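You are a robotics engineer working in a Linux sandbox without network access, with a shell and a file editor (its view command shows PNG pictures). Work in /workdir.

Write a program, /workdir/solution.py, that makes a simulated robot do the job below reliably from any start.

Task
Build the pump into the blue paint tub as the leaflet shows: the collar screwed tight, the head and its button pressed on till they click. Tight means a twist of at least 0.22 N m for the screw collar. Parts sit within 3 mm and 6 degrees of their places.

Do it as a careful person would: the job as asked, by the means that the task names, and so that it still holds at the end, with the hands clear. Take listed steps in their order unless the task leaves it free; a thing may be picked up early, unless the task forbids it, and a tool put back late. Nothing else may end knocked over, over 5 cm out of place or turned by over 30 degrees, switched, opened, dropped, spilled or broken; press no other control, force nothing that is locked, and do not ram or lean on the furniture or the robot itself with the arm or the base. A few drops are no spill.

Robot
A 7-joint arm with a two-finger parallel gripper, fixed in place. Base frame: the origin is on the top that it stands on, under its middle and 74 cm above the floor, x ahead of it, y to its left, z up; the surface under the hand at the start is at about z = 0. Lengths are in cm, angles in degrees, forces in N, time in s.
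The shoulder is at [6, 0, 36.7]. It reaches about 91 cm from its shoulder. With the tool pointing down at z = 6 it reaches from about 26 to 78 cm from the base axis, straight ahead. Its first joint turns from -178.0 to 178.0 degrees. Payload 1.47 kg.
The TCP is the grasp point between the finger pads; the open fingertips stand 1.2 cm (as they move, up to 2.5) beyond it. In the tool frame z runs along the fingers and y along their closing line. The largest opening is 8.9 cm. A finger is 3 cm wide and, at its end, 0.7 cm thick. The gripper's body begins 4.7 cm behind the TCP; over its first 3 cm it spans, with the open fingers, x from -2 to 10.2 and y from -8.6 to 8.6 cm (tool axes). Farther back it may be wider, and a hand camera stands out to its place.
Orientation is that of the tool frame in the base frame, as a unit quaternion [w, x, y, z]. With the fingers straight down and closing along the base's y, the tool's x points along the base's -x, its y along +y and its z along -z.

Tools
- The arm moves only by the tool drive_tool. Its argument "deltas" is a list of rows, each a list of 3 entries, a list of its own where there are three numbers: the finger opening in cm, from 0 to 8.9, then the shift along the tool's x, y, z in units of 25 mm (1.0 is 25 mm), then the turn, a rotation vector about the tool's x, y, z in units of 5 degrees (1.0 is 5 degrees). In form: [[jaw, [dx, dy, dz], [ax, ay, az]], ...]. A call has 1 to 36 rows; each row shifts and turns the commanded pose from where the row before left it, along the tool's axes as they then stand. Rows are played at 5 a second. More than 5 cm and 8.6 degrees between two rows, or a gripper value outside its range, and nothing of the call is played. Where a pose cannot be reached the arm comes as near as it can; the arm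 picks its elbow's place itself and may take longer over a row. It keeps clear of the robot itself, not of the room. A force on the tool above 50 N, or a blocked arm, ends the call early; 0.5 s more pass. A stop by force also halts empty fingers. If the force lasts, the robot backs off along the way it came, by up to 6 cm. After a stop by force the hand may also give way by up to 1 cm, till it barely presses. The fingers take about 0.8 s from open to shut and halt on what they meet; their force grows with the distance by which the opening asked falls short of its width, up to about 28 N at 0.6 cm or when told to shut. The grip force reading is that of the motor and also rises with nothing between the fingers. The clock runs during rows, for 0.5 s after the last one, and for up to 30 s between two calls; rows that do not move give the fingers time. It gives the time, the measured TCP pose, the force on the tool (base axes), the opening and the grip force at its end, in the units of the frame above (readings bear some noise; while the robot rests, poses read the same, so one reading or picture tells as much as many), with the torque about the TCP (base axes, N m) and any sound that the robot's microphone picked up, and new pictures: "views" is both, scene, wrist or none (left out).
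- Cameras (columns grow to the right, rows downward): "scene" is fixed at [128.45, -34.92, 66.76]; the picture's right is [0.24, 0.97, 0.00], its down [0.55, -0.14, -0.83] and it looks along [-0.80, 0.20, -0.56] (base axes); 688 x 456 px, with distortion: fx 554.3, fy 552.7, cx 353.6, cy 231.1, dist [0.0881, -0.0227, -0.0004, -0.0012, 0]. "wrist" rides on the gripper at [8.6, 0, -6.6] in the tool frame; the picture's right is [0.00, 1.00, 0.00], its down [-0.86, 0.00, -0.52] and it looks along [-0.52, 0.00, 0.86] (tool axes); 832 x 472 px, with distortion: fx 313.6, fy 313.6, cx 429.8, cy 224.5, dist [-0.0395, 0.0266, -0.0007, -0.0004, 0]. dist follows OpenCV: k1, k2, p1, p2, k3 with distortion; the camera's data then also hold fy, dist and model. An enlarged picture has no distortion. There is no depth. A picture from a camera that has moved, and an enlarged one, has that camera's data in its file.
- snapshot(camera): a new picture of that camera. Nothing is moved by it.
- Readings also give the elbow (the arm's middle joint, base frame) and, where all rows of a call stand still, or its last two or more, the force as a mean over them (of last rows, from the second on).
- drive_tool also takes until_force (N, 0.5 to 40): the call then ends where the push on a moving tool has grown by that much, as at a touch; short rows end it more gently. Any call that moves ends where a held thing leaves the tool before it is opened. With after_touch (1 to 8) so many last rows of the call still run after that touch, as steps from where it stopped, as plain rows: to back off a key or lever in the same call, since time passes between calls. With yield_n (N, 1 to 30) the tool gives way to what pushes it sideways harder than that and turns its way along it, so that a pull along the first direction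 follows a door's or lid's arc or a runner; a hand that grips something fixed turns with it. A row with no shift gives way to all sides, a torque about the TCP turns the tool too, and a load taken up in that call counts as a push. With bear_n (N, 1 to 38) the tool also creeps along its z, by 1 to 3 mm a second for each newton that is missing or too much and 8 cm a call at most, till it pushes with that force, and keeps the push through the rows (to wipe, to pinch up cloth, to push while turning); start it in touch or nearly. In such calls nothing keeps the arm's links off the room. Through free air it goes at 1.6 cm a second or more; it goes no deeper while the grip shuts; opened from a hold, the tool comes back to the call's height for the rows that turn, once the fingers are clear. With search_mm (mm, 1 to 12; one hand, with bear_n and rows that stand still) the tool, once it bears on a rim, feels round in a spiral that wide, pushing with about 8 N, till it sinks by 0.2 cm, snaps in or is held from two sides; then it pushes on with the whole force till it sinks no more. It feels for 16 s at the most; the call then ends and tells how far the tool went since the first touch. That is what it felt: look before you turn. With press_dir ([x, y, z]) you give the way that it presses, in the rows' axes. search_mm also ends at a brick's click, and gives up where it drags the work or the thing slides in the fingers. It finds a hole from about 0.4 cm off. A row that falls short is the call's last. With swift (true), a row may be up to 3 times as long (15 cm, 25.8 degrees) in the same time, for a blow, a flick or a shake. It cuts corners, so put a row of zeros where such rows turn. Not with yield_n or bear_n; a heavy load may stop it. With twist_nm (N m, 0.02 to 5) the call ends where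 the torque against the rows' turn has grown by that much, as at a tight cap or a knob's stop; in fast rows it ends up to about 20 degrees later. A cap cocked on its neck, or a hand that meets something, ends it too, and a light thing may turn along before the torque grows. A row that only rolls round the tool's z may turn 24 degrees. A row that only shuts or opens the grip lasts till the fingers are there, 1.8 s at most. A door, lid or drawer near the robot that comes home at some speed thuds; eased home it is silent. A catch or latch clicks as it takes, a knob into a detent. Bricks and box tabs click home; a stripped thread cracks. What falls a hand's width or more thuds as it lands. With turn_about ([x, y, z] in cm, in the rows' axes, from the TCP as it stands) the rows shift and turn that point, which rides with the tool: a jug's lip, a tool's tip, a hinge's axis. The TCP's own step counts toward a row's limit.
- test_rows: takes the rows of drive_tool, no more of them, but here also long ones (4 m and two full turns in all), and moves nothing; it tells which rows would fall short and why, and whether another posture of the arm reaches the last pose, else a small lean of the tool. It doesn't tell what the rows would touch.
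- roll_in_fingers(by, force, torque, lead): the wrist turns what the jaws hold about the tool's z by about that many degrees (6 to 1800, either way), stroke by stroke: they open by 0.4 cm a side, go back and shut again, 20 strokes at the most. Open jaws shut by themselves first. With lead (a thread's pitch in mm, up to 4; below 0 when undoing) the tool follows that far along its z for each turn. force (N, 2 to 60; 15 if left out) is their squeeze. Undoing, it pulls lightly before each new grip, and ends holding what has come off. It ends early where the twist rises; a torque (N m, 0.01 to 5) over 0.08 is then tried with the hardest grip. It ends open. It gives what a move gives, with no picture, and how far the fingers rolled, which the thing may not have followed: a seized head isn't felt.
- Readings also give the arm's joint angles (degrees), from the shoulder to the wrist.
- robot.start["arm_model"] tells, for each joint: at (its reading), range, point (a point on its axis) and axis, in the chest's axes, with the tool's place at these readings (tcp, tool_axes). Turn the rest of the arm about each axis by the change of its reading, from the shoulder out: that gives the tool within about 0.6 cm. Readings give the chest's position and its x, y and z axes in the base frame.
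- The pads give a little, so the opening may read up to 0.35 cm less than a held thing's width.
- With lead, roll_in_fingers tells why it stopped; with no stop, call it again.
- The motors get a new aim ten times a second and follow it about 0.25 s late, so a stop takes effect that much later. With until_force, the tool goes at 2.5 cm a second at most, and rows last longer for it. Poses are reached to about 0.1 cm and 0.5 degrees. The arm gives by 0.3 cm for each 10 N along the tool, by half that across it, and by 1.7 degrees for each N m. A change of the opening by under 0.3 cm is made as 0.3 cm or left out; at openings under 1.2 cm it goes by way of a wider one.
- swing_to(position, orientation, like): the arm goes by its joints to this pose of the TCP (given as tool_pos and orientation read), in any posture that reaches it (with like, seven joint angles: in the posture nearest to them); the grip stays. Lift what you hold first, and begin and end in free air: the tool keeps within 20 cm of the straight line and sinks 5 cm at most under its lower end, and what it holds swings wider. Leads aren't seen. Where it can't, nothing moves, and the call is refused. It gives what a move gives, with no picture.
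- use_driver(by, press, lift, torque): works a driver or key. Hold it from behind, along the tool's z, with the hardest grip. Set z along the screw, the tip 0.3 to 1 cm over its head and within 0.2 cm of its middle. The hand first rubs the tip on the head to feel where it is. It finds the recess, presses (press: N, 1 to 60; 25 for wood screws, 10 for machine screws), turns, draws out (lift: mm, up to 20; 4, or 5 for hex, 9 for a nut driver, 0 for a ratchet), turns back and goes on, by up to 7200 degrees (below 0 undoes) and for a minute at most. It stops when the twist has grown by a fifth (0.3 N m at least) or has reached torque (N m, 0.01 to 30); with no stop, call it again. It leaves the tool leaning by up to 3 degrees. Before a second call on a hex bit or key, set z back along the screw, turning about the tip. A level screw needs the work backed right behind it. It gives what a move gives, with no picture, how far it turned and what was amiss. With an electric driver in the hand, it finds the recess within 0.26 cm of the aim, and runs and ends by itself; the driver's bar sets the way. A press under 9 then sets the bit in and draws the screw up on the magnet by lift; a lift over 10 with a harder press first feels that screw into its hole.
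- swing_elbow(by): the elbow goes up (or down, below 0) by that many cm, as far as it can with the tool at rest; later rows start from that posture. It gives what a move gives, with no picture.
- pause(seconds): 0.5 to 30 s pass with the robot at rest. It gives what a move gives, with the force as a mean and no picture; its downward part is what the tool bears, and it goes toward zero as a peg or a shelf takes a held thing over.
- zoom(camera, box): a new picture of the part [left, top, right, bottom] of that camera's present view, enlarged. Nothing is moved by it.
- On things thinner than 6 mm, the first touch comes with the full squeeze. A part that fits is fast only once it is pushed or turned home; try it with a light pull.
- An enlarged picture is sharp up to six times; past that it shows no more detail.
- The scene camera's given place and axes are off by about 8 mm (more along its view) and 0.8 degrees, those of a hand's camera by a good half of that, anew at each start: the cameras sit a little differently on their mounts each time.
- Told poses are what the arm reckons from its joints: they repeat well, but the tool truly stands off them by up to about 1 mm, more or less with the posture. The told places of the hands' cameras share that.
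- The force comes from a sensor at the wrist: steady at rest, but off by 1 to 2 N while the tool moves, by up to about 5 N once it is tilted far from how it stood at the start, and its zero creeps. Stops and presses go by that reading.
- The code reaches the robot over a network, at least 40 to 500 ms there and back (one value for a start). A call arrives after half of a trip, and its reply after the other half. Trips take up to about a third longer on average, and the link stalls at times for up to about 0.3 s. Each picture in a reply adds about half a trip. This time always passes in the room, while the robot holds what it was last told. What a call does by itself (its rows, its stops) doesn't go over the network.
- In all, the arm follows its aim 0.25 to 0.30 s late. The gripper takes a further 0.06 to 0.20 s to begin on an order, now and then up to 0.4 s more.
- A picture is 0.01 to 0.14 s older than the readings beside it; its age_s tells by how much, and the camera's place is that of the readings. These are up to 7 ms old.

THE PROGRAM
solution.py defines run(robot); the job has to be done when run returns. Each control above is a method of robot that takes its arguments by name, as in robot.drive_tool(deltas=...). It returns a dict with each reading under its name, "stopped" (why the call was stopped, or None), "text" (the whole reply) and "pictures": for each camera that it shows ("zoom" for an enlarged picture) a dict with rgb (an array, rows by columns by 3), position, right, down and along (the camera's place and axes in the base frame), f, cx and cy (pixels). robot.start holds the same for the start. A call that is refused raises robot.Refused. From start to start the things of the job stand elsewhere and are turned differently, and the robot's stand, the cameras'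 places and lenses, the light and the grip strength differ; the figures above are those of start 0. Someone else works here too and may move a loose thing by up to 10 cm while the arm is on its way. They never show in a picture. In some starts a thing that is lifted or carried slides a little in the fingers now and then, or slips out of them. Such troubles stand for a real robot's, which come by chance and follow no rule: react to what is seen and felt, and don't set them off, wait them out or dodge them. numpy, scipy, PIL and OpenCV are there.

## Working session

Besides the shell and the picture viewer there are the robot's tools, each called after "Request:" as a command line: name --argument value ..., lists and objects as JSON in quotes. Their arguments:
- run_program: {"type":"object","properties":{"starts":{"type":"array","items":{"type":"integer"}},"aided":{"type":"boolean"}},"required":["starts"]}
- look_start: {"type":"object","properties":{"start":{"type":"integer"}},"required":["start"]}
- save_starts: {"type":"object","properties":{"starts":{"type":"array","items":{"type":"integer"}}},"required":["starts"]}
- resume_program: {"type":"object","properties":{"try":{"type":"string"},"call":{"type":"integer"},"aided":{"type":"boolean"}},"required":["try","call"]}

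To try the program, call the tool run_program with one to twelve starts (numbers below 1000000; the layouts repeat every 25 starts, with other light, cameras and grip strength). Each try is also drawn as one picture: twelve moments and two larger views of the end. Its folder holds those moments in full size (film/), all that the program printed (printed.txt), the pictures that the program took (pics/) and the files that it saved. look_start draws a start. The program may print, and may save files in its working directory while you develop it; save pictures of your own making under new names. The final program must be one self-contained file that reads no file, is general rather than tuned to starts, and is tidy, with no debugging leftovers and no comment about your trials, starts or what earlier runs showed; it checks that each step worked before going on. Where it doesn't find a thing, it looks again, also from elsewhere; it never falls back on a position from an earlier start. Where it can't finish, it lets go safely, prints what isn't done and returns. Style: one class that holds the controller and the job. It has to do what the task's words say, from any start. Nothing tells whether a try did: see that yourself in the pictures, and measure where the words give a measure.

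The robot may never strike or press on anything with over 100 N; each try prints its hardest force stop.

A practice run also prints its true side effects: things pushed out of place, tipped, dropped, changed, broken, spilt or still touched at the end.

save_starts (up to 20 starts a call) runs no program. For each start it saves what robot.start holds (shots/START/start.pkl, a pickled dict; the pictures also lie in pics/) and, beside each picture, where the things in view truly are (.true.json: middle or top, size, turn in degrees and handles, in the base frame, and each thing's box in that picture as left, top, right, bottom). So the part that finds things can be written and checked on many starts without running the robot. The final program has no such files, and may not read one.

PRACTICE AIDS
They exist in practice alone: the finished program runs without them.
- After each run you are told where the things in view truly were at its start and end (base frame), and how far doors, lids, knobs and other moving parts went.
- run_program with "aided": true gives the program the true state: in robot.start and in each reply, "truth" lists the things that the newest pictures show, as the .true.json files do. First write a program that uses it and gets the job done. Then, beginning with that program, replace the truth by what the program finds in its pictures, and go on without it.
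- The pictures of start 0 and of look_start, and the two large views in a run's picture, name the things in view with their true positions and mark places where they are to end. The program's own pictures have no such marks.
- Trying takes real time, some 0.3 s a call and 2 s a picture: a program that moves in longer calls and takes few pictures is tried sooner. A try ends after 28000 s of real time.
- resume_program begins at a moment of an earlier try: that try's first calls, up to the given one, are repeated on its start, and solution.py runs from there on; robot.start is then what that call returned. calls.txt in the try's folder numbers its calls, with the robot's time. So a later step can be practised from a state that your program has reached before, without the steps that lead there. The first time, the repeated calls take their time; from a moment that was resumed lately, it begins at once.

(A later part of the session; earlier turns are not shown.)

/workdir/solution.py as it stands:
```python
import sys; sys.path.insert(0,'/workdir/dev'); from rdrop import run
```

```bash
cd /workdir; cat dev/final.py; cat dev/cfg.json
```

```text
import glob, sys, re
src=''.join(open(f).read() for f in sorted(glob.glob('/workdir/dev/p[0-9]*_*.py')))
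src=''.join(l for l in src.splitlines(True) if not l.rstrip().endswith('# dev'))
out=sys.argv[1] if len(sys.argv)>1 else '/workdir/dev/final_out.py'
open(out,'w').write(src)
for i,l in enumerate(src.splitlines(),1):
    if len(l)>120: print(i,len(l),l.strip()[:100])
compile(src,out,'exec'); print('ok',len(src.splitlines()),'lines')
{"pkl":"/workdir/runs/025_start58/v046_begin_head.pkl","steps":["head","button","spout"],"jobs":{"head":[["table",80,2]],"button":[["roll",75,4]]}}
```

```bash
cd /workdir && python dev/final.py && cp dev/final_v2.py solution.py && sed -n 1,460p dev/final_out.py
```

```text
ok 1766 lines
"""Builds the paint pump into the blue tub, in the order of the leaflet.

Lengths are in cm, angles in degrees and forces in N. A pose is a 4 x 4 matrix in the base frame.
A part's own frame has its origin under its middle and its z along its axis, upward as it is built in.
"""
import contextlib
import functools
import itertools

import cv2
import numpy as np
from scipy.spatial.transform import Rotation

UP = np.array([0.0, 0.0, 1.0])


def unit(v):
    return v / np.maximum(np.linalg.norm(v, axis=-1, keepdims=True), 1e-12)


def pose(shift=(0, 0, 0), turn=(0, 0, 0)):
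    """The pose (or poses) that turns by a rotation vector (degrees) and then shifts."""
    shift, turn = np.broadcast_arrays(np.asarray(shift, float), np.asarray(turn, float))
    matrix = np.tile(np.eye(4), shift.shape[:-1] + (1, 1))
    matrix[..., :3, :3] = Rotation.from_rotvec(np.radians(turn).reshape(-1, 3)).as_matrix().reshape(*turn.shape, 3)
    matrix[..., :3, 3] = shift
    return matrix


def spin(angle):
    return pose(turn=np.multiply.outer(angle, UP))


def raised(frame, height):
    return pose(np.multiply.outer(height, UP)) @ frame


def moved(frame, points):
    """Points of a frame (or of many frames) in the outer frame."""
    return points @ np.swapaxes(frame[..., :3, :3], -1, -2) + frame[..., None, :3, 3]


def turn_between(first, second):
    """The rotation vector (degrees, outer axes) that takes the first frame's axes to the second's."""
    change = second[..., :3, :3] @ np.swapaxes(first[..., :3, :3], -1, -2)
    return np.degrees(Rotation.from_matrix(change).as_rotvec())


def heading(vector):
    return np.degrees(np.arctan2(vector[..., 1], vector[..., 0]))


def lean_of(frame):
    """The angle between a frame's z and the vertical."""
    return np.degrees(np.arccos(np.clip(frame[..., 2, 2], -1, 1)))


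def wrapped(angle):
    return (angle + 180) % 360 - 180


def level(angle):
    return np.stack([np.cos(np.radians(angle)), np.sin(np.radians(angle)), 0.0 * angle], -1)


def grid(*values):
    """All combinations of some values, as one flat array for each."""
    return [each.ravel() for each in np.meshgrid(*values)]


def hand_frame(yaw, tilt, place=(0, 0, 0)):
    """The tool pointing down with its camera toward yaw; a tilt above 0 lifts the camera's side."""
    return pose(place) @ spin(yaw) @ pose(turn=np.multiply.outer(tilt, [0, -1, 0])) @ pose(turn=(180, 0, 0))


def fingertip(opening):
    """How far the fingertips stand beyond the TCP."""
    return np.sqrt(30.25 - (opening / 2 - 0.9) ** 2) - 2.99


def lathe(profile, frame=None, smooth=()):
    """A solid of revolution from its (radius, height) outline; smooth lists corners that show no edge."""
    profile = np.array(profile, float)
    size = np.round((profile.max(0) + [1, 2]) / GRAIN).astype(int)
    inside = np.zeros(size[::-1], np.uint8)
    cv2.fillPoly(inside, [np.round((profile + [0, 1]) / GRAIN * 16).astype(np.int32)], 1, shift=4)
    depth = cv2.distanceTransform(1 - inside, cv2.DIST_L2, 5) - cv2.distanceTransform(inside, cv2.DIST_L2, 5)
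    return dict(profile=profile, smooth=smooth, depth=depth * GRAIN, frame=pose() if frame is None else frame)


def rod(radius, length, frame):
    return lathe([(0, 0), (radius, 0), (radius, length), (0, length)], frame)


def prism(section, half):
    """A convex (y, z) outline, counterclockwise, drawn out from x = -half to half."""
    section = np.array(section, float)
    side = unit(np.roll(section, -1, 0) - section)
    return dict(section=section, half=half, normals=side[:, ::-1] * [1, -1], frame=pose())


def slab(half, y_from, y_to, z_from, z_to):
    return prism([(y_from, z_from), (y_to, z_from), (y_to, z_to), (y_from, z_to)], half)


def tube(outer, inner, length, y):
    return lathe([(0, 0), (outer, 0), (outer, length), (inner, length), (inner, 0.1), (0, 0.1)], pose((0, y, PLATE)))


GRAIN = 0.025
PLATE = 0.8
ON_PEG = 3.95
SHAPES = {
    "tub": [lathe([(0, 0), (7, 0), (7, 11.2), (6.4, 12.3), (2.15, 13.2), (2.15, 15), (1.65, 15), (1.65, 2), (0, 2)],
                  smooth=(1, 4, 7))],
    "barrel": [lathe([(0, 0), (0.48, 0), (0.6, 0.25), (0.6, 4.45), (1.1, 4.95), (1.1, 6.05), (1.45, 6.65),
                      (1.45, 13.48), (2.1, 13.48), (2.1, 13.9), (1.3, 13.9), (1.14, 13.7), (1.14, 7), (0, 7)],
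                     smooth=(2, 12))],
    "ball": [lathe([(0.65 * np.sin(a), 0.65 - 0.65 * np.cos(a)) for a in np.linspace(0, np.pi, 13)])],
    "spring": [lathe([(0.82, 0), (1.02, 0), (1.02, 3.92), (0.82, 3.92), (0.82, 0)], smooth=(0, 4))],
    "piston": [lathe([(0, 0), (0.95, 0), (1.1, 0.15), (1.1, 1.45), (0.6, 1.45), (0.6, 8.35), (0.45, 8.53), (0, 8.53)],
                     smooth=(1, 4, 5))],
    "bush": [lathe([(0.65, 0), (0.97, 0), (1.14, 0.25), (1.14, 1.2), (1.85, 1.2), (1.85, 2), (0.65, 2), (0.65, 0)],
                   smooth=(2, 7))],
    "collar": [lathe([(2.25, 0), (2.7, 0), (2.7, 3), (0.74, 3), (0.74, 2.7), (2.25, 2.7), (2.25, 0)],
                     smooth=(4, 5, 6))],
    "sleeve": [lathe([(0.67, 0), (1.2, 0), (1.2, 2.6), (0.67, 2.6), (0.67, 0)], smooth=(4,))],
    "head": [lathe([(0, 1.4), (0.65, 1.4), (0.65, 0), (1.2, 0), (1.2, 1.8), (1.9, 1.8), (1.9, 3.6), (1.02, 3.6),
                    (1.02, 2.9), (0, 2.9)], smooth=(1, 8)),
             rod(0.5, 5.47, pose((1.5, 0, 2.47), (0, 94.1, 0))), rod(0.5, 1.5, pose((6.96, 0, 2.08), (0, 145, 0)))],
    "button": [lathe([(0, 0), (0.95, 0), (0.95, 0.7), (1.5, 0.7), (1.5, 1.41), (1.2, 1.7), (0, 1.7)])],
    "well rack": [slab(3.5, -11.5, 11.5, 0, PLATE), tube(1.15, 0.7, 4.0, 8), tube(1.7, 1.25, 1.2, 0),
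                  tube(0.9, 0.4, 0.7, -8)],
    "peg rack": [slab(3.5, -11.5, 11.5, 0, PLATE), rod(0.55, 4.5, pose((0, 8, PLATE))),
                 rod(0.55, 1.2, pose((0, 0, PLATE))), rod(0.75, 1.2, pose((0, -8, PLATE)))],
    "leaflet": [prism([(-9.65, 0.3), (-9.15, 0), (5.9, 26.2), (5.4, 26.5)], 21), slab(21, -9, 9.65, 0, 0.3)],
    "wall": [slab(150, 9.65, 60, -1, 150)],
    "stand": [slab(14.5, -15, 21.5, 7, 10), rod(12, 7, pose()), rod(3.5, 90, pose((-10, 16.6, 10)))],
    "column": [rod(7.5, 33, pose((6, 0, 10)))],
}
RACKS = ("well rack", "peg rack")
STEPS = ("barrel", "ball", "spring", "piston", "bush", "collar", "sleeve", "head", "button")
# For each part: its width where it is gripped, the heights between which it has that width, the heights between
# which the fingers have to stay, and the height above which they have to stay for it to go into its place.
GRIPS = {
    "barrel": (2.9, (6.65, 13.48), (-99, 13.3), 8.0),
    "ball": (1.3, (0.55, 0.75), (-99, 99), 0.0),
    "spring": (2.04, (0, 3.92), (-99, 99), 1.6),
    "piston": (1.2, (1.45, 8.35), (1.6, 99), 4.0),
    "bush": (3.7, (1.2, 2.0), (-99, 99), 0.8),
    "collar": (5.4, (0, 3.0), (-99, 99), 0.8),
    "sleeve": (2.4, (0, 2.6), (-99, 99), 0.5),
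    "head": (3.8, (1.8, 3.6), (-99, 99), 1.0),
    "button": (3.0, (0.7, 1.41), (-99, 99), 0.78),
}
# For each part: the height at which it comes to rest when put in, that of the rim under the fingers, and that of
# the top of what is built by then.
LEVELS = {
    "barrel": (1.52, 15.0, 15.0), "ball": (6.65, 15.45, 15.45), "spring": (8.55, 15.45, 15.45),
    "piston": (12.5, 15.45, 15.45), "bush": (14.22, 15.45, 21.05), "collar": (14.6, 13.3, 21.05),
    "sleeve": (16.6, 16.6, 21.05), "head": (20.1, 19.2, 21.05), "button": (22.6, 23.2, 23.25),
}
FASTENED = {"collar": 13.6, "head": 19.6, "button": 22.5}
# For the parts that end deep in the barrel: the radii and the height at which they show from above.
IN_BORE = {"ball": ((0.3, 0.4, 0.5), 7.3), "spring": ((0.95, 1.0, 1.05), 8.55)}
MOUTH = 15.45
PITCH = 0.4
ATTEMPTS = 7
LABEL_HALF = 84
TIGHT = 0.3
HARDEST = 45
SPREAD = 1.6
RISE = 6.0
HOVER = 2.0
CRAMPED = (7.5, (0, -12, 12, -22, 22))
TILTS = np.arange(-40, 66, 5)
STILL = np.zeros((2, 3))
DRAWN_IN = (-28, 0, 116, 0, 92)
# Colours as ranges of red and of blue against green, and of lightness: logarithms, with the table's wood as zero.
COLOURS = {
    "wood": ((-0.09, 0.1), (-0.17, 0.14), (-1, 1)),
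    "white": ((-0.34, -0.08), (0.2, 0.58), (-0.15, 3)),
    "paper": ((-0.4, -0.05), (0.2, 0.7), (-0.6, 3)),
    "grey": ((-0.34, -0.1), (0.25, 0.62), (-0.7, 0.15)),
    "black": ((-0.4, 0.15), (-0.2, 0.65), (-6, -0.47)),
    "steel": ((-0.32, -0.04), (0.12, 0.55), (-6, 3)),
    "blue": ((-3, -0.1), (0.65, 4), (-6, 3)),
    "red": ((0.4, 4), (-2, 2), (-6, 3)),
    "yellow": ((-0.15, 0.25), (-5, -0.3), (-1, 3)),
    "green": ((-1.5, -0.42), (0.05, 0.6), (-2, 3)),
}
# For each thing: its colour, its thickness, and the angles of its axis from the vertical at which it can rest.
LOOKS = {
    "tub": ("blue", 12, (0,)), "well rack": ("green", 7, (0,)), "head": ("white", 3.8, (0, 90, 180, 270)),
    "peg rack": ("green", 7, (0,)), "barrel": ("white", 2.9, (84.6,)), "collar": ("black", 5, (0, 90, 180)),
    "bush": ("grey", 3.5, (0, 53, 90, 180)), "piston": ("yellow", 1.6, (0, 94)), "sleeve": ("red", 2.4, (0, 90)),
    "button": ("blue", 2.8, (0, 52, 90, 180)), "spring": ("steel", 2.2, (0, 90)), "ball": ("steel", 1.3, (0,)),
}


class Setback(Exception):
    """A step went wrong in a way that a new look and a new attempt may mend."""


class PumpBuilder:
    """Finds the parts, moves the arm and builds the pump."""

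    def __init__(self, robot):
        self.robot = robot
        self.model = {key: np.array(value, float) for key, value in robot.start["arm_model"].items()}
        self.chest = pose(robot.start["chest position"])
        self.mounts = {"wrist": pose(), "scene": pose()}  # how each camera sits off its told pose
        self.things = {"stand": pose(), "column": pose()}  # the map: each known thing's pose
        self.lost = {}  # where a part that is not on the map was last
        self.overviews, self.sights = [], []  # pictures of the table, and of the part that is to be picked
        self.table = np.zeros((0, 3))  # places on the table that are well inside its edges
        self.label = 0.0  # the heading of the middle of the tub's label
        self.built = ["tub"]
        self.held, self.hold, self.width = None, pose(), 0.0  # the part in the fingers, its pose there, their gap
        self.tried = []  # the tool poses in which the present part has been approached
        self.near_seat = self.clicked = False
        self.zero = np.zeros(3)
        self.note(robot.start)
        self.opening = min(self.reading["gripper_width"], 8.9)
        self.cameras = {camera: self.view_of(camera, picture) for camera, picture in robot.start["pictures"].items()}
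        self.cameras["wrist"]["told"] = np.linalg.inv(self.tool) @ self.cameras["wrist"]["told"]

    # The arm's geometry

    def chain(self, angles):
        """For sets of joint angles: the tool's pose, and a point on each joint's axis and that axis."""
        frame = np.tile(self.chest, (len(angles), 1, 1))
        points, axes = [], []
        for point, axis, change in zip(self.model["point"], unit(self.model["axis"]), (angles - self.model["at"]).T):
            points.append(frame[:, :3, :3] @ point + frame[:, :3, 3])
            axes.append(frame[:, :3, :3] @ axis)
            frame = frame @ pose(point, np.outer(change, axis)) @ pose(-point)
        tool = pose(self.model["tcp"])
        tool[:3, :3] = Rotation.from_matrix(self.model["tool_axes"].T).as_matrix()
        return frame @ tool, np.stack(points, 1), np.stack(axes, 1)

    def postures(self, frames, seed=None):
        """Joint angles for tool poses, with the elbow up, and for each a cost that is infinite if out of reach."""
        low, high = (self.model["range"] + [8, -8]).T
        low[3] = 34
        if seed is None:
            swivel = heading(frames[:, :3, 3] - 25 * frames[:, :3, 2] - self.model["point"][0])
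            roll = wrapped(swivel - heading(frames[:, :3, 1]) - 90)
            seed = np.c_[swivel, np.tile([20, 0, 100, 0, 60], (len(frames), 1)), roll]
        angles = np.broadcast_to(seed, (len(frames), 7)).astype(float)
        for _ in range(16):
            tool, points, axes = self.chain(angles)
            miss = np.c_[frames[:, :3, 3] - tool[:, :3, 3], 0.4 * turn_between(tool, frames)]
            effect = np.concatenate([np.radians(np.cross(axes, tool[:, None, :3, 3] - points)), 0.4 * axes], 2)
            back = np.clip(angles, low, high) - angles
            stiffness = np.where(back != 0, 1.0, 2e-4)
            stiffness[:, 2], back[:, 2] = 2e-4, -angles[:, 2]
            system = effect @ np.swapaxes(effect, 1, 2) + stiffness[:, None] * np.eye(7)
            step = np.linalg.solve(system, effect @ miss[..., None] + (stiffness * back)[..., None])[..., 0]
            angles = angles + step / np.maximum(1, abs(step).max(1, keepdims=True) / 25)
        reached = (np.linalg.norm(miss, axis=1) < 0.3) & np.all((angles > low - 3) & (angles < high + 3), 1)
        reached &= abs(angles[:, 2]) < 55
        strain = (np.maximum(0, 1 - np.minimum(angles - low, high - angles) / 25) ** 2).sum(1)
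        strain += (angles[:, 2] / 40) ** 2 + 0.3 * (angles[:, 4] / 90) ** 2 + 0.2 * (angles[:, 6] / 180) ** 2
        return angles, np.where(reached, strain, np.inf)

    @staticmethod
    def hand_spheres(opening):
        """Spheres (x, y, z, radius in the tool frame) that fill the fingers, the gripper and its camera."""
        tip, half = fingertip(opening), opening / 2
        pivot, root = np.array([3.5, -9.1]), np.array([half + 2.6, tip - 6.1])
        knuckle = pivot + 0.6 * (root - pivot) + 1.2 * unit(root - pivot)[::-1] * [1, -1]
        side = [(x, half + 0.35, tip - 0.35, 0.35) for x in (-1.15, -0.4, 0.4, 1.15)]
        side += [(x, half + 0.65, tip - back, 0.65) for x in (-0.85, 0, 0.85) for back in (1.2, 2.2, 3.2)]
        side += [(0, half + 1.3, tip - 4.7, 1.3), (0, *(root + [0.2, -0.6]), 1.5), (0, *knuckle, 1.7),
                 (0, 3, -7.8, 2.9), (0, 1.7, -11.5, 4.1), (-4.2, 1, -10.6, 2.6), (0, 4.5, -17, 3.3)]
        body = [(0, 0, -7.4, 2.7), (9.4, 0, -7.8, 2.9), (6, 0, -11, 2.4), (0, 0, -17, 5.2), (0, 0, -24, 6)]
        return np.vstack([side, np.array(side) * [1, -1, 1, 1], body])

    def shape_of(self, name):
        return self.placed(SHAPES[name], self.things[name])

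    def room(self, centres, radii, skip=()):
        """For each set of spheres, the least gap to the table and the things on it (8 cm at the most)."""
        gap = np.minimum(centres[..., 2] - radii, 8.0)
        gap[(gap > 0.1) & (gap < 1.5)] = 1.5
        for name, frame in self.things.items():
            if name not in skip and name != self.held:
                centre, size = self.middle(SHAPES[name])
                local = (centres - frame[:3, 3]) @ frame[:3, :3]
                near = np.linalg.norm(local - centre, axis=-1) - size - radii < gap
                reach = np.broadcast_to(radii, gap.shape)[near] + (0.4 if name in ("leaflet", "wall", "stand") else 0)
                gap[near] = np.minimum(gap[near], self.distance(SHAPES[name], local[near]) - reach)
        return gap.min(-1)

    def hand_room(self, frames, opening, skip=()):
        spheres = self.hand_spheres(opening)
        return self.room(moved(frames, spheres[:, :3]), spheres[:, 3], skip)

    def arm_room(self, angles):
        """The gap between the arm's links in these postures and all else."""
        _, shoulder, _, elbow, forearm, _, wrist = np.moveaxis(self.chain(angles)[1], 1, 0)
        centres = [shoulder + k * (elbow - shoulder) for k in (0.6, 0.8)]
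        centres += [elbow + k * (forearm - elbow) for k in (0, 0.2, 0.4, 0.6, 0.8, 1)] + [wrist]
        return self.room(np.stack(centres, 1), 7.0, skip=["column"])

    def part_room(self, name, frames, skip=()):
        """The gap between a part at these poses and all else."""
        rings = [self.skin(piece, 8) for piece in SHAPES[name]]
        points = np.vstack([np.vstack([ring, (ring[1:] + ring[:-1]) / 2]).reshape(-1, 3) for ring in rings])
        return self.room(moved(frames, points), 0.0, (name, *skip))

    def path_room(self, angles):
        """The gap that the arm, the hand and what it holds have in these postures."""
        frames = self.chain(angles)[0]
        gap = np.minimum(self.hand_room(frames, self.opening), self.arm_room(angles) + 1.5)
        return np.minimum(gap, self.part_room(self.held, frames @ self.hold)) if self.held else gap

    # Moving

    def note(self, reply):
        """Takes in the readings of a reply."""
        self.reading = reply
        self.angles = np.array(reply["joint angles"], float)
        self.tool = pose(reply["tool_pos"])
        self.tool[:3, :3] = Rotation.from_quat(np.roll(reply["orientation"], -1)).as_matrix()
        self.clicked |= any(word in str(reply.get("heard")) for word in ("snap", "click"))
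        if self.held:
            self.things[self.held] = self.tool @ self.hold
        return reply

    def drive(self, rows, **stops):
        """Plays rows of (shift, turn) in the tool's axes; tells whether something stopped them."""
        deltas = [[self.opening, (shift / 2.5).tolist(), (turn / 5).tolist()] for shift, turn in np.array(rows, float)]
        self.note(self.robot.drive_tool(deltas=deltas, **stops))
        self.check_hold()
        return bool(self.reading["stopped"])

    def check_hold(self):
        if self.held and abs(self.reading["gripper_width"] - self.width) > 0.4:
            raise Setback(f"the {self.held} slipped in the fingers or out of them")

    def glide(self, target, speed=10, **stops):
        """Moves the tool in a straight line at a speed (cm/s); tells whether something stopped it."""
        shift, turn = target[:3, 3] - self.tool[:3, 3], turn_between(self.tool, target)
        count = int(np.ceil(max(np.linalg.norm(shift) / (speed / 5), np.linalg.norm(turn) / 7, 0.1)))
        axes = (pose(turn=np.outer(np.arange(count) / count, turn)) @ self.tool)[:, :3, :3]
        rows = np.array([shift, turn]) @ axes / count
        return any(self.drive(rows[first:first + 36], **stops) for first in range(0, count, 36))

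    def settle(self, target):
        """Moves the tool to a pose and takes up what is left; tells whether something stopped it."""
        for _ in range(3):
            off = np.linalg.norm(target[:3, 3] - self.tool[:3, 3]), np.linalg.norm(turn_between(self.tool, target))
            if off[0] < 0.04 and off[1] < 0.3:
                break
            if self.glide(target):
                return True
        return False

    def set_fingers(self, opening):
        self.opening = float(np.clip(opening, 0, 8.9))
        self.drive([STILL, STILL])

    def ways_out(self, angles):
        """Ways from a posture into free air, as lists of postures: none, up, back, aside, and with the arm drawn in."""
        def lifted(start, by):
            return start + by * np.array([0, -1, 0, 0, 0, np.cos(np.radians(start[4])), 0])

        tool = self.chain(angles[None])[0][0]
        shifts = np.vstack([10 * UP, -12 * tool[:3, 2], 5 * level(np.arange(0, 360, 45.0)) + 4 * UP])
        above, behind, *around = self.postures(pose(shifts) @ tool, angles)[0]
        halfway = (angles + around) / 2
        aside = around[np.argmax(self.path_room(np.array(around)) + 2 * self.path_room(halfway))]
        drawn_in = np.r_[angles[0], DRAWN_IN, angles[6]]
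        ways = [[], [lifted(angles, 10)], [lifted(angles, 22)], [above], [behind], [aside], [lifted(angles, 38)],
                [above, lifted(above, 22)], [aside, lifted(aside, 22)], [behind, drawn_in], [above, drawn_in],
                [aside, drawn_in]]
        low, high = self.model["range"].T
        return [way for way in ways if all(np.all((stop > low + 1) & (stop < high - 1)) for stop in way)]

    def route(self, goal):
        """Postures on a clear way to a posture: straight by the joints, or with the arm raised in between."""
        ends = np.array([self.angles, goal])
        tips, room_at_ends = self.chain(ends)[0][:, :3, 3], self.path_room(ends)

        @functools.lru_cache(None)
        def leg(start, end):
            path = np.linspace(start, end, int(abs(np.subtract(end, start)).max() / 2.5) + 3)
            return self.path_room(path), np.linalg.norm(self.chain(path)[0][:, None, :3, 3] - tips, axis=2)

        pairs = itertools.product(enumerate(self.ways_out(self.angles)), enumerate(self.ways_out(goal)))
        pairs = sorted(pairs, key=lambda pair: pair[0][0] + pair[1][0])
        routes = [away + back[::-1] + [goal] for (_, away), (_, back) in pairs]
        for margin, growth in ((2.5, 0.1), (1.2, 0.03), (0.5, 0.0)):
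            for stops in routes:
                legs = (leg(tuple(start), tuple(end)) for start, end in zip([self.angles] + stops, stops))
                if all(np.all(room > np.minimum(margin, (room_at_ends - 0.2 + growth * apart).min(1)))
                       for room, apart in legs):
                    return stops
        return None

    def swing_once(self, frame, angles):
        """One swing by the joints to a pose and its posture; tells whether the robot took it."""
        turn = np.roll(Rotation.from_matrix(frame[:3, :3]).as_quat(), 1).tolist()
        try:
            self.note(self.robot.swing_to(position=frame[:3, 3].tolist(), orientation=turn, like=angles.tolist()))
        except self.robot.Refused:
            return False
        if self.reading["stopped"]:
            raise Setback(f"the arm was stopped on its way ({self.reading['stopped']})")
        self.check_hold()
        return True

    def swing(self, stops, target):
        """Swings the arm through free air by these postures to a pose; tells whether it got there.

        A swing that is long, or that the robot refuses, is split in two.
        """
        path = list(stops)
        for _ in range(60):
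            length = abs(path[0] - self.angles)
            frame = target if len(path) == 1 else self.chain(path[0][None])[0][0]
            if length[:6].max() < 75 and self.swing_once(frame, path[0]):
                path.pop(0)
            elif length.max() > 50:
                path.insert(0, (path[0] + self.angles) / 2)
            else:
                break
            if not path:
                self.note(self.robot.pause(seconds=0.5))
                return True
        return False

    def travel_to_best(self, frames, angles, cost):
        """Takes the tool to the cheapest of some poses that it has a clear way to."""
        for index in np.argsort(cost)[:min(8, np.isfinite(cost).sum())]:
            stops = self.route(angles[index])
            if stops and self.swing(stops, frames[index]):
                return
        raise Setback("no clear way for the arm")

    def travel(self, target, angles):
        self.travel_to_best([target], [angles], np.zeros(1))

    # Shapes

    @staticmethod
    def distance(shape, points):
        """The distance of points (in the shape's frame) from the shape; below 0 inside it."""
        least = np.inf
        for piece in shape:
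            local = (points - piece["frame"][:3, 3]) @ piece["frame"][:3, :3]
            if "profile" in piece:
                cell = np.stack([local[..., 2] + 1, np.hypot(local[..., 0], local[..., 1])], -1) / GRAIN
                nearest = np.clip(cell + 0.5, 0, np.array(piece["depth"].shape) - 1).astype(int)
                beyond = np.maximum(np.linalg.norm(cell - nearest, axis=-1) - 1, 0)
                gap = piece["depth"][nearest[..., 0], nearest[..., 1]] + 0.9 * GRAIN * beyond
            else:
                across = (local[..., 1:] @ piece["normals"].T - (piece["section"] * piece["normals"]).sum(1)).max(-1)
```

```bash
cd /workdir && sed -n 460,900p dev/final_out.py
```

```text
                across = (local[..., 1:] @ piece["normals"].T - (piece["section"] * piece["normals"]).sum(1)).max(-1)
                along = abs(local[..., 0]) - piece["half"]
                gap = np.where((across > 0) & (along > 0), np.hypot(across, along), np.maximum(across, along))
            least = np.minimum(least, gap)
        return least

    @staticmethod
    def placed(shape, frame):
        return [dict(piece, frame=frame @ piece["frame"]) for piece in shape]

    @staticmethod
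    def skin(piece, count=24):
        """Rings of points round a piece, one ring for each corner of its outline (prisms: one ring in all)."""
        if "profile" in piece:
            angle = np.linspace(0, 2 * np.pi, count, endpoint=False)
            radius, height = piece["profile"].T[:, :, None]
            rings = np.stack([radius * np.cos(angle), radius * np.sin(angle), height + 0 * angle], -1)
        else:
            rings = np.array([[(x, y, z) for y, z in piece["section"]] for x in (-piece["half"], piece["half"])])
        return moved(piece["frame"], rings)

    def middle(self, shape):
        """The centre and the radius of a ball round the shape."""
        points = np.vstack([self.skin(piece, 8).reshape(-1, 3) for piece in shape])
        centre = (points.min(0) + points.max(0)) / 2
        return centre, np.linalg.norm(points - centre, axis=1).max()

    def centre_of(self, name, frame=None):
        return moved(self.things[name] if frame is None else frame, self.middle(SHAPES[name])[0])[0]

    def top_of(self, name):
        return self.skin(SHAPES[name][0])[..., 2].max()

    def outline(self, shape, eye, screens=()):
        """Points on the edges of a placed shape that an eye sees past the screens, and the edges' directions."""
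        points, ways = [], []

        def line(frame, start, end, gap):
            count = int(np.clip(np.linalg.norm(end - start) / gap, 2, 40))
            points.append(moved(frame, start + np.outer((np.arange(count) + 0.5) / count, end - start)))
            ways.append(np.tile(frame[:3, :3] @ unit(end - start), (count, 1)))

        def circle(frame, radius, height):
            angle = np.linspace(0, 2 * np.pi, int(np.clip(30 * radius, 24, 90)), endpoint=False)
            points.append(moved(frame, level_ring(angle) * radius + UP * height))
            ways.append(level_ring(angle + np.pi / 2) @ frame[:3, :3].T)

        def level_ring(angle):
            return np.stack([np.cos(angle), np.sin(angle), 0 * angle], -1)

        for piece in shape:
            frame = piece["frame"]
            if "section" in piece:
                left, right = self.skin(dict(piece, frame=pose()))
                for k in range(len(left)):
                    for start, end in ((left[k], right[k]), (left[k], left[k - 1]), (right[k], right[k - 1])):
                        if np.linalg.norm(end - start) > 1:
                            line(frame, start, end, 0.6)
            elif piece["profile"] is SHAPES["ball"][0]["profile"]:
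                centre = moved(frame, 0.65 * UP)[0]
                circle(self.pointing(centre, eye - centre), 0.65, 0.02)
            else:
                x, y, z = (eye - frame[:3, 3]) @ frame[:3, :3]
                profile = piece["profile"]
                for k, (radius, height) in enumerate(profile):
                    if radius > 0 and k not in piece["smooth"]:
                        circle(frame, radius, height)
                    out, rise = profile[min(k + 1, len(profile) - 1)] - profile[k]
                    grazing = (rise * radius + out * (z - height)) / (rise * np.hypot(x, y) + 1e-9)
                    if rise > 0.2 and abs(grazing) < 1:
                        for way in level_ring(np.arctan2(y, x) + np.array([1, -1]) * np.arccos(grazing)):
                            line(frame, way * radius + UP * height, way * (radius + out) + UP * (height + rise), 0.2)
        points, ways = np.vstack(points), np.vstack(ways)
        rays = unit(eye - points)[:, None]
        near = points[:, None] + rays * np.r_[0.08:1:0.08, 1:4:0.2, 4:16:0.6][:, None]
        seen = self.distance(shape, near).min(1) > -0.03
        seen &= ~self.blocked(screens, points, eye)
        return points[seen], ways[seen]

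    def blocked(self, screens, points, eyes):
        """Which of the lines of sight from points to eyes pass through one of the screens."""
        points, eyes = np.broadcast_arrays(points, eyes)
        length = 0.93 * np.linalg.norm(eyes - points, axis=1)
        ways, hidden = unit(eyes - points), np.zeros(len(points), bool)
        for piece in screens:
            frame = piece["frame"]
            if "profile" in piece:
                size = piece["profile"].max(0) * [1, 0.5]
                offset = moved(frame, size[1] * UP) - points
                near = np.linalg.norm(np.cross(offset, ways), axis=1) < np.hypot(*size)
                steps = (offset * ways).sum(1)[near, None] + np.linspace(-1, 1, 40) * np.hypot(*size)
                along = points[near, None] + ways[near, None] * steps.clip(0.08, length[near, None])[..., None]
                hidden[near] |= self.distance([piece], along).min(1) < -0.03
            else:
                normals = np.vstack([np.insert(piece["normals"], 0, 0, 1), [[1, 0, 0], [-1, 0, 0]]]) @ frame[:3, :3].T
                limits = np.r_[(piece["section"] * piece["normals"]).sum(1), piece["half"], piece["half"]] - 0.03
                rates = ways @ normals.T + 1e-9
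                cuts = (limits - (points - frame[:3, 3]) @ normals.T) / rates
                entry = np.where(rates < 0, cuts, 0.08).max(1)
                hidden |= entry < np.where(rates > 0, cuts, length[:, None]).min(1)
        return hidden

    @staticmethod
    def pointing(origin, axis):
        """A frame with its z along the axis and its x level."""
        axis = unit(axis)
        side = unit(np.cross(UP, axis)) if abs(axis[2]) < 0.99999 else np.array([1.0, 0, 0])
        frame = pose(origin)
        frame[:3, :3] = np.stack([side, np.cross(axis, side), axis], 1)
        return frame

    # Pictures

    def view_of(self, camera, picture):
        left, _, right = np.linalg.svd(np.array([picture["right"], picture["down"], picture["along"]]).T)
        told = pose(picture["position"])
        told[:3, :3] = left @ right
        smooth = cv2.GaussianBlur(np.asarray(picture["rgb"], np.float32), (0, 0), 0.9)
        return dict(camera=camera, told=told, f=picture["f"], centre=np.array([picture["cx"], picture["cy"]]),
                    rgb=smooth, tone=np.sqrt(smooth + 8) * 24, hand=[])

    def lens(self, view):
        return view["told"] @ self.mounts[view["camera"]]

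    def project(self, view, points):
        lens = self.lens(view)
        local = (points - lens[:3, 3]) @ lens[:3, :3]
        return local[..., :2] / np.maximum(local[..., 2:], 0.5) * view["f"] + view["centre"]

    def cast(self, view, pixels, height):
        """Where the rays through pixels meet the level plane at a height."""
        lens = self.lens(view)
        flat = (np.asarray(pixels, float) - view["centre"]) / view["f"]
        rays = flat @ lens[:3, :2].T + lens[:3, 2]
        return lens[:3, 3] + rays * (height - lens[2, 3]) / np.minimum(rays[..., 2:], -1e-3)

    def scale(self, view, point):
        """Pixels to the cm at a point."""
        lens = self.lens(view)
        return view["f"] / max((point - lens[:3, 3]) @ lens[:3, 2], 0.5)

    @staticmethod
    def sample(image, pixels):
        pixels = np.asarray(pixels, np.float32)
        return cv2.remap(image, pixels[..., 0], pixels[..., 1], cv2.INTER_LINEAR, borderMode=cv2.BORDER_REPLICATE)

    @staticmethod
    def within(view, pixels, border=3):
        return np.all((pixels > border) & (pixels < np.array(view["rgb"].shape[1::-1]) - 1 - border), -1)

    def silhouette(self, view, shape, size=None, origin=(0, 0)):
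        """The pixels that a placed shape covers."""
        mask = np.zeros(size or view["rgb"].shape[:2], np.uint8)
        lens = self.lens(view)
        for piece in shape:
            rings = self.skin(piece)
            for pair in zip(rings, rings[1:]):
                points = np.vstack(pair)
                depth = (points - lens[:3, 3]) @ lens[:3, 2] - 1
                ahead, behind = points[depth > 0], points[depth <= 0]
                if len(ahead) and len(behind):
                    share = depth[depth > 0, None] / (depth[depth > 0, None] - depth[depth <= 0])
                    cuts = ahead[:, None] + (behind - ahead[:, None]) * share[..., None]
                    ahead = np.vstack([ahead, cuts.reshape(-1, 3)])
                if len(ahead):
                    corners = np.round((self.project(view, ahead) - origin) * 8).astype(np.int32)
                    cv2.fillConvexPoly(mask, cv2.convexHull(corners), 1, shift=3)
        return mask > 0

    def edge_points(self, view, shape, screens):
        """The shape's edge points in a picture: in space, in pixels, and their normals in pixels."""
        points, ways = self.outline(shape, self.lens(view)[:3, 3], [*screens, *view["hand"]])
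        pixels = self.project(view, points)
        along = unit(self.project(view, points + 0.01 * ways) - pixels)
        keep = self.within(view, pixels)
        return points[keep], pixels[keep], along[keep, ::-1] * [1, -1]

    def nearest_edges(self, view, pixels, normals, reach):
        """How far along each normal the picture has an edge, and how plain that edge is (0 to 1)."""
        steps = np.arange(-reach - 1.5, reach + 1.51, 0.5)
        line = pixels[:, None] + normals[:, None] * steps[:, None]
        side = normals[:, None, ::-1] * [1.5, -1.5]
        tones = sum(self.sample(view["tone"], line + k * side) for k in (-1, 0, 1)) / 3
        slope, steps = np.linalg.norm(tones[:, 2:] - tones[:, :-2], axis=2), steps[2:-2]
        before, here, after = slope[:, :-2], slope[:, 1:-1], slope[:, 2:]
        merit = np.sqrt(here) * ((here >= before) & (here >= after)) * np.exp(-0.6 * (steps / reach) ** 2)
        best = np.arange(len(pixels)), merit.argmax(1)
        bend = np.minimum(before[best] - 2 * here[best] + after[best], -1e-6)
        offset = steps[best[1]] + np.clip(0.25 * (before[best] - after[best]) / bend, -0.5, 0.5)
        return offset, np.clip((here[best] - 2.5) / 5, 0, 1) * (merit[best] > 0)

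    def best_shift(self, view, pixels, normals, reach):
        """The shift (pixels) that lays the edge points best on the picture's edges."""
        step = max(1.0, reach / 14)
        tone = cv2.GaussianBlur(view["tone"], (0, 0), 0.6 * step)
        slopes = [cv2.Sobel(tone, cv2.CV_32F, *order) * step / 8 for order in ((1, 0), (0, 1))]
        span = np.arange(-np.ceil(reach / step), np.ceil(reach / step) + 1) * step
        shifts = np.array([s for s in itertools.product(span, span) if np.hypot(*s) <= reach + step])
        thin = slice(None, None, len(pixels) // 200 + 1)
        spots = pixels[thin, None] + shifts
        across = sum(self.sample(slope, spots) * normals[thin, k, None, None] for k, slope in enumerate(slopes))
        return shifts[np.tanh(np.linalg.norm(across, axis=2) / 14).mean(0).argmax()]

    def fit(self, shape, frame, views, play, slack=0.5, screens=(), axes=np.eye(3), mount_play=None):
        """Lays a shape on the edges in the views, from a guess at its pose.

        play tells how far the guess may be off in its three shifts and three turns (along axes), and slack how far
        off it may look in a picture. With mount_play the camera's mount is corrected too.
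        """
        own_centre = self.middle(shape)[0]
        weight = 1 / np.r_[play, np.zeros(6) if mount_play is None else mount_play].clip(1e-5) ** 2
        total = np.zeros(12)
        for reach in ([None] if slack else []) + [0.25, 0.15, 0.08, 0.05, 0.04]:
            centre = moved(frame, own_centre)[0]
            rows, misses, trusts = [], [], []
            for view in views:
                points, pixels, normals = self.edge_points(view, self.placed(shape, frame), screens)
                if len(points) < 8:
                    continue
                lens, scale = self.lens(view), self.scale(view, centre)
                if reach is None:
                    offset = normals @ self.best_shift(view, pixels, normals, slack * scale)
                    trust = np.ones(len(points))
                else:
                    offset, trust = self.nearest_edges(view, pixels, normals, max(2.0, reach * scale))
                local = (points - lens[:3, 3]) @ lens[:3, :3]
                pull = np.c_[normals, -(normals * local[:, :2]).sum(1) / local[:, 2]] * view["f"] / local[:, 2:] / scale
                push = pull @ lens[:3, :3].T
                rows.append(np.c_[push @ axes, np.radians(np.cross(points - centre, push)) @ axes,
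                                  -pull, -np.radians(np.cross(local, pull))])
                misses.append(offset / scale)
                trusts.append(trust)
            if not rows:
                break
            rows, misses, trusts = np.vstack(rows), np.concatenate(misses), np.concatenate(trusts)
            step = np.zeros(12)
            for round_ in range(5):
                width = (reach or 1) * (1 if round_ == 0 else 0.35)
                trust = trusts / (1 + ((misses - rows @ step) / width) ** 2) / (0.04 + (reach or 0.3) / 2) ** 2
                system = (rows.T * trust) @ rows + np.diag(weight)
                step = np.linalg.solve(system, rows.T @ (trust * misses) - weight * total)
            total += step
            frame = pose(centre + axes @ step[:3], axes @ step[3:6]) @ pose(-centre) @ frame
            if mount_play is not None:
                self.mounts[views[0]["camera"]] = self.mounts[views[0]["camera"]] @ pose(step[6:9], step[9:])
        return frame

    def support(self, shape, frame, views, screens=()):
        """The share of a shape's edges that the pictures show where it is thought to be."""
        hits = [np.zeros(4)]
        for view in views:
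            points, pixels, normals = self.edge_points(view, self.placed(shape, frame), screens)
            if len(points):
                scale = self.scale(view, points.mean(0))
                offset, trust = self.nearest_edges(view, pixels, normals, max(2.0, 0.06 * scale))
                hits.append(trust * (abs(offset) < max(1.0, 0.04 * scale)))
        return float(np.concatenate(hits).mean())

    # Finding things

    @staticmethod
    def tints(view):
        """Each pixel's colour and lightness against those of the table's wood."""
        if "tints" not in view:
            red, green, blue = np.moveaxis(np.log(view["rgb"] + 6), 2, 0)
            tints = np.stack([red - green - 0.21, blue - green + 0.45, green - np.median(green)], -1)
            for spread in (0.2, 0.1):
                wood = (abs(tints[..., 0]) < 0.6 * spread) & (abs(tints[..., 1]) < spread)
                tints -= np.median(tints[wood], 0) if wood.mean() > 0.03 else 0
            wood &= tints[..., 2] > -0.6
            small = cv2.resize(np.dstack([tints[..., 2] * wood, wood]).astype(np.float32), None, fx=1 / 8, fy=1 / 8,
                               interpolation=cv2.INTER_AREA)
            around = cv2.resize(cv2.GaussianBlur(small, (0, 0), 4), wood.shape[::-1])
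            tints[..., 2] -= around[..., 0] / (around[..., 1] + 0.02)
            view["tints"] = tints
        return view["tints"]

    def likeness(self, view, colour):
        if colour not in view:
            low, high = np.array(COLOURS[colour], np.float32).T
            inside = np.minimum(self.tints(view) - low, high - self.tints(view)).min(-1)
            view[colour] = np.clip(inside / 0.06 + 0.5, 0, 1).astype(np.float32)
        return view[colour]

    def ground(self, view):
        return np.maximum(self.likeness(view, "wood"), self.likeness(view, "green"))

    def lowest(self, name, frame):
        return min(moved(frame, self.skin(piece).reshape(-1, 3))[:, 2].min() for piece in SHAPES[name])

    def rests(self, name):
        """The poses in which a thing can rest at the origin, but for a turn about the vertical."""
        frames = [pose(turn=(lean, 0, 0)) for lean in LOOKS[name][2]]
        frames = [raised(frame, -self.lowest(name, frame)) for frame in frames]
        return frames + [pose(ON_PEG * UP, (0, 3, 0))] * (name == "head")

    def spot(self, name, view, known):
        """Likely poses of a thing in one picture, as (score, pose), from its colour and its outline."""
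        colour, thickness, _ = LOOKS[name]
        shape = SHAPES[name]
        centre, size = self.middle(shape)
        height, width = view["rgb"].shape[:2]
        scale = self.scale(view, self.cast(view, (width / 2, height / 2), centre[2]))
        shrink = min(1.0, max(9 / thickness, 18 / size) / scale)
        open_ = ~self.silhouette(view, known + view["hand"])
        like = self.likeness(view, colour)
        ground = self.ground(view) * (1 - like)
        layers = np.dstack([like, 1 - 0.5 * ground - 0.5 * (1 - like), like * 0 + 1]) * open_[..., None]
        layers = cv2.resize(layers, None, fx=shrink, fy=shrink, interpolation=cv2.INTER_AREA)
        small = dict(view, f=view["f"] * shrink, centre=(view["centre"] + 0.5) * shrink - 0.5)
        blur = 0.3 * thickness * scale * shrink
        blob = cv2.GaussianBlur(layers[..., 0], (0, 0), blur)
        blob *= cv2.GaussianBlur(layers[..., 2] - layers[..., 1], (0, 0), 3 * blur) + 0.1
        peaks = np.argwhere((blob == cv2.dilate(blob, np.ones((int(4 * blur) | 1,) * 2))) & (blob > 0.12))
        found = []
        for row, column in sorted(peaks, key=lambda peak: -blob[tuple(peak)])[:6]:
            for rest in self.rests(name):
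                def trial(yaw, rest=rest, pixel=(column, row)):
                    return *self.match(shape, spin(yaw) @ rest, small, layers, np.array(pixel)), yaw
                if len(shape) == 1 and abs(rest[2, 2]) > 0.999:
                    found.append(trial(0.0)[:2])
                    continue
                coarse = sorted(map(trial, np.arange(0, 360, 20.0)), key=lambda each: -each[0])
                for best in coarse[:2] if coarse[0][0] > 0.2 else []:
                    for step in (8, 4, 2):
                        pixel = np.round(self.project(small, moved(best[1], centre))[0]).astype(int)
                        trials = [trial(best[2] + k * step, rest, pixel) for k in (-1, 0, 1)]
                        best = max(trials, key=lambda each: each[0])
                    found.append(best[:2])
        return sorted((each for each in found if each[0] > 0.25), key=lambda each: -each[0])

    def match(self, shape, frame, view, layers, pixel):
        """Slides a shape's silhouette about a pixel to where its colour fills it and the table surrounds it."""
        centre, size = self.middle(shape)
        centre = moved(frame, centre)[0]
        there = self.cast(view, pixel, centre[2])
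        if np.hypot(*there[:2]) > 130:
            return 0.0, frame
        frame = pose(there - centre) @ frame
        half = int(1.25 * size * self.scale(view, there)) + 4
        play = half * 2 // 3
        mask = self.silhouette(view, self.placed(shape, frame), (2 * half + 1,) * 2, pixel - half).astype(np.float32)
        band = cv2.dilate(mask, np.ones((7, 7))) - cv2.dilate(mask, np.ones((3, 3)))
        shift = np.float32([[1, 0, half + play - pixel[0]], [0, 1, half + play - pixel[1]]])
        like, other, seen = cv2.split(cv2.warpAffine(layers, shift, (2 * (half + play) + 1,) * 2))

        def mean(layer, region, least):
            total, count = (cv2.matchTemplate(image, region, cv2.TM_CCORR) for image in (layer, seen))
            return total / np.maximum(count, least * region.sum() + 1e-6)

        score = mean(like, mask, 0.8) + mean(seen - other, band, 0.6) - 1
        best = np.array(np.unravel_index(score.argmax(), score.shape)[::-1])
        return float(score.max()), pose(self.cast(view, pixel + best - play, centre[2]) - there) @ frame

    def grounded(self, name, frame, view):
        """A guess at the table's height, slid along the line of sight onto a rack's plate if one is under it."""
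        centre = moved(frame, self.middle(SHAPES[name])[0])[0]
        way = self.lens(view)[:3, 3] - centre
        shift = way * PLATE / way[2]
        racks = [self.things[rack] for rack in RACKS if rack in self.things]
        if name in STEPS and self.lowest(name, frame) < 1 and any(
                np.all(abs((centre + shift - rack[:3, 3]) @ rack[:3, :2]) < [3.5, 11.5]) for rack in racks):
            return pose(shift) @ frame
        return frame

    @staticmethod
    def play_of(name, frame):
        """How far a resting thing's first guess may be off, in its three shifts and three turns."""
        if name not in STEPS:
            return [1, 1, 0.02, 0, 0, 0 if name == "tub" else 5]
        standing = lean_of(frame) % 179.9 < 0.2 and name != "head"
        if standing:
            return [1, 1, 0.2 if name == "ball" else 0.04, 0, 0, 0]
        return [1, 1, 0.05 if name == "spring" else 0.3, 3, 3, 8]

    def screens(self, *skip):
        return [piece for name in self.things if name not in (*skip, "wall", "column") for piece in self.shape_of(name)]

    def sees(self, view, point, border=3):
        lens = self.lens(view)
        return self.within(view, self.project(view, point), border) & ((point - lens[:3, 3]) @ lens[:3, 2] > 1)

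    def doubt(self, name, frame, views):
        """How much of the level round a thing shows neither the table nor a rack, as beyond the table's edge."""
        radius = self.middle(SHAPES[name])[1] + 1
        ring = self.centre_of(name, frame) * [1, 1, 0] + radius * level(np.arange(0, 360, 10.0))
        screens, shares = self.screens(name, *RACKS) + self.placed(SHAPES[name], frame), [np.ones(4)]
        for view in views:
            open_ = self.sees(view, ring) & ~self.blocked(screens + view["hand"], ring, self.lens(view)[:3, 3])
            shares.append(self.sample(self.ground(view), self.project(view, ring[None]))[0, open_])
        return max(0.0, 0.9 - np.concatenate(shares).mean()) * (name in STEPS)

    def coloured(self, name, frame, views):
        """How much of a part's surface, as far as it would show, has the part's colour in the best of the views."""
        shape, shares = self.placed(SHAPES[name], frame), [0.0]
        rings = self.skin(shape[0])
        points = np.vstack([rings[:-1] + k * (rings[1:] - rings[:-1]) for k in (0.3, 0.5, 0.7)]).reshape(-1, 3)
        for view in views:
            screens = [*shape, *self.screens(name), *view["hand"]]
            shown = self.sees(view, points) & ~self.blocked(screens, points, self.lens(view)[:3, 3])
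            like = self.sample(self.likeness(view, LOOKS[name][0]), self.project(view, points[None]))[0, shown]
            shares.append(like.sum() / max(len(like), 20))
        return max(shares)

    def find(self, name, views, hints=()):
        """The likely poses of a thing in some pictures, as (score, pose), best first; hints are poses to try too."""
        known, screens = self.screens(name, *(RACKS if name in STEPS else ())), self.screens(name)
        guesses = [(score, self.grounded(name, frame, view))
                   for view in views for score, frame in self.spot(name, view, known)[:6]]
        found, tried = [], []
        for score, frame in sorted(guesses + [(0.5, hint) for hint in hints], key=lambda guess: -guess[0]):
            if len(tried) < 8 and all(abs(frame - other).max() > 0.3 for other in tried):
                tried.append(frame)
                showing = [view for view in views if self.sees(view, frame[:3, 3], -30)]
                frame = self.fit(SHAPES[name], frame, showing, self.play_of(name, frame), 0.6, screens)
                shown = self.support(SHAPES[name], frame, showing, screens)
                found.append((0.5 * score + shown - 1.2 * self.doubt(name, frame, showing), frame))
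        return sorted(found, key=lambda each: -each[0])

    def pin_down(self, name, frame, view, others):
        """Lays a resting part on a close view, with its depth from other views too; gives its pose and support."""
        shape, screens, play = SHAPES[name], self.screens(name), self.play_of(name, frame)
        best = None, -1.0
        for views in ([view], [view, *others], [view, *others]):
            frame = self.fit(shape, frame, views, play, 0.5, screens)
            frame = raised(frame, max(0.0, -0.1 - self.lowest(name, frame)))
            near = self.fit(shape, frame, [view], np.minimum(play, [0.2, 0.2, 0.02, 0.3, 0.3, 1]), 0.2, screens)
            shown = self.support(shape, near, [view], screens)
            if shown > best[1] - 0.08:
                best = near, shown
        if name == "spring" and best[1] < 0.72:  # its coils can be taken for its ends
            centre, shifts = self.centre_of(name, best[0]), np.linspace(-0.8, 0.8, 5)
            x, y, yaw = grid(shifts, shifts, [0, -7, 7] if play[5] else [0])
            for start in pose(centre + np.c_[x, y, 0 * x], np.outer(yaw, UP)) @ pose(-centre) @ best[0]:
                near = self.fit(shape, start, [view], np.minimum(play, [0.3, 0.3, 0.02, 1, 1, 4]), 0, screens)
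                best = max(best, (near, self.support(shape, near, [view], screens)), key=lambda each: each[1])
        return best

    def find_leaflet(self, views, guess, spans):
        """Lays the leaflet's border and its blue prints on the pictures, in ever finer steps; gives score and pose."""
        def face(across, up):
```

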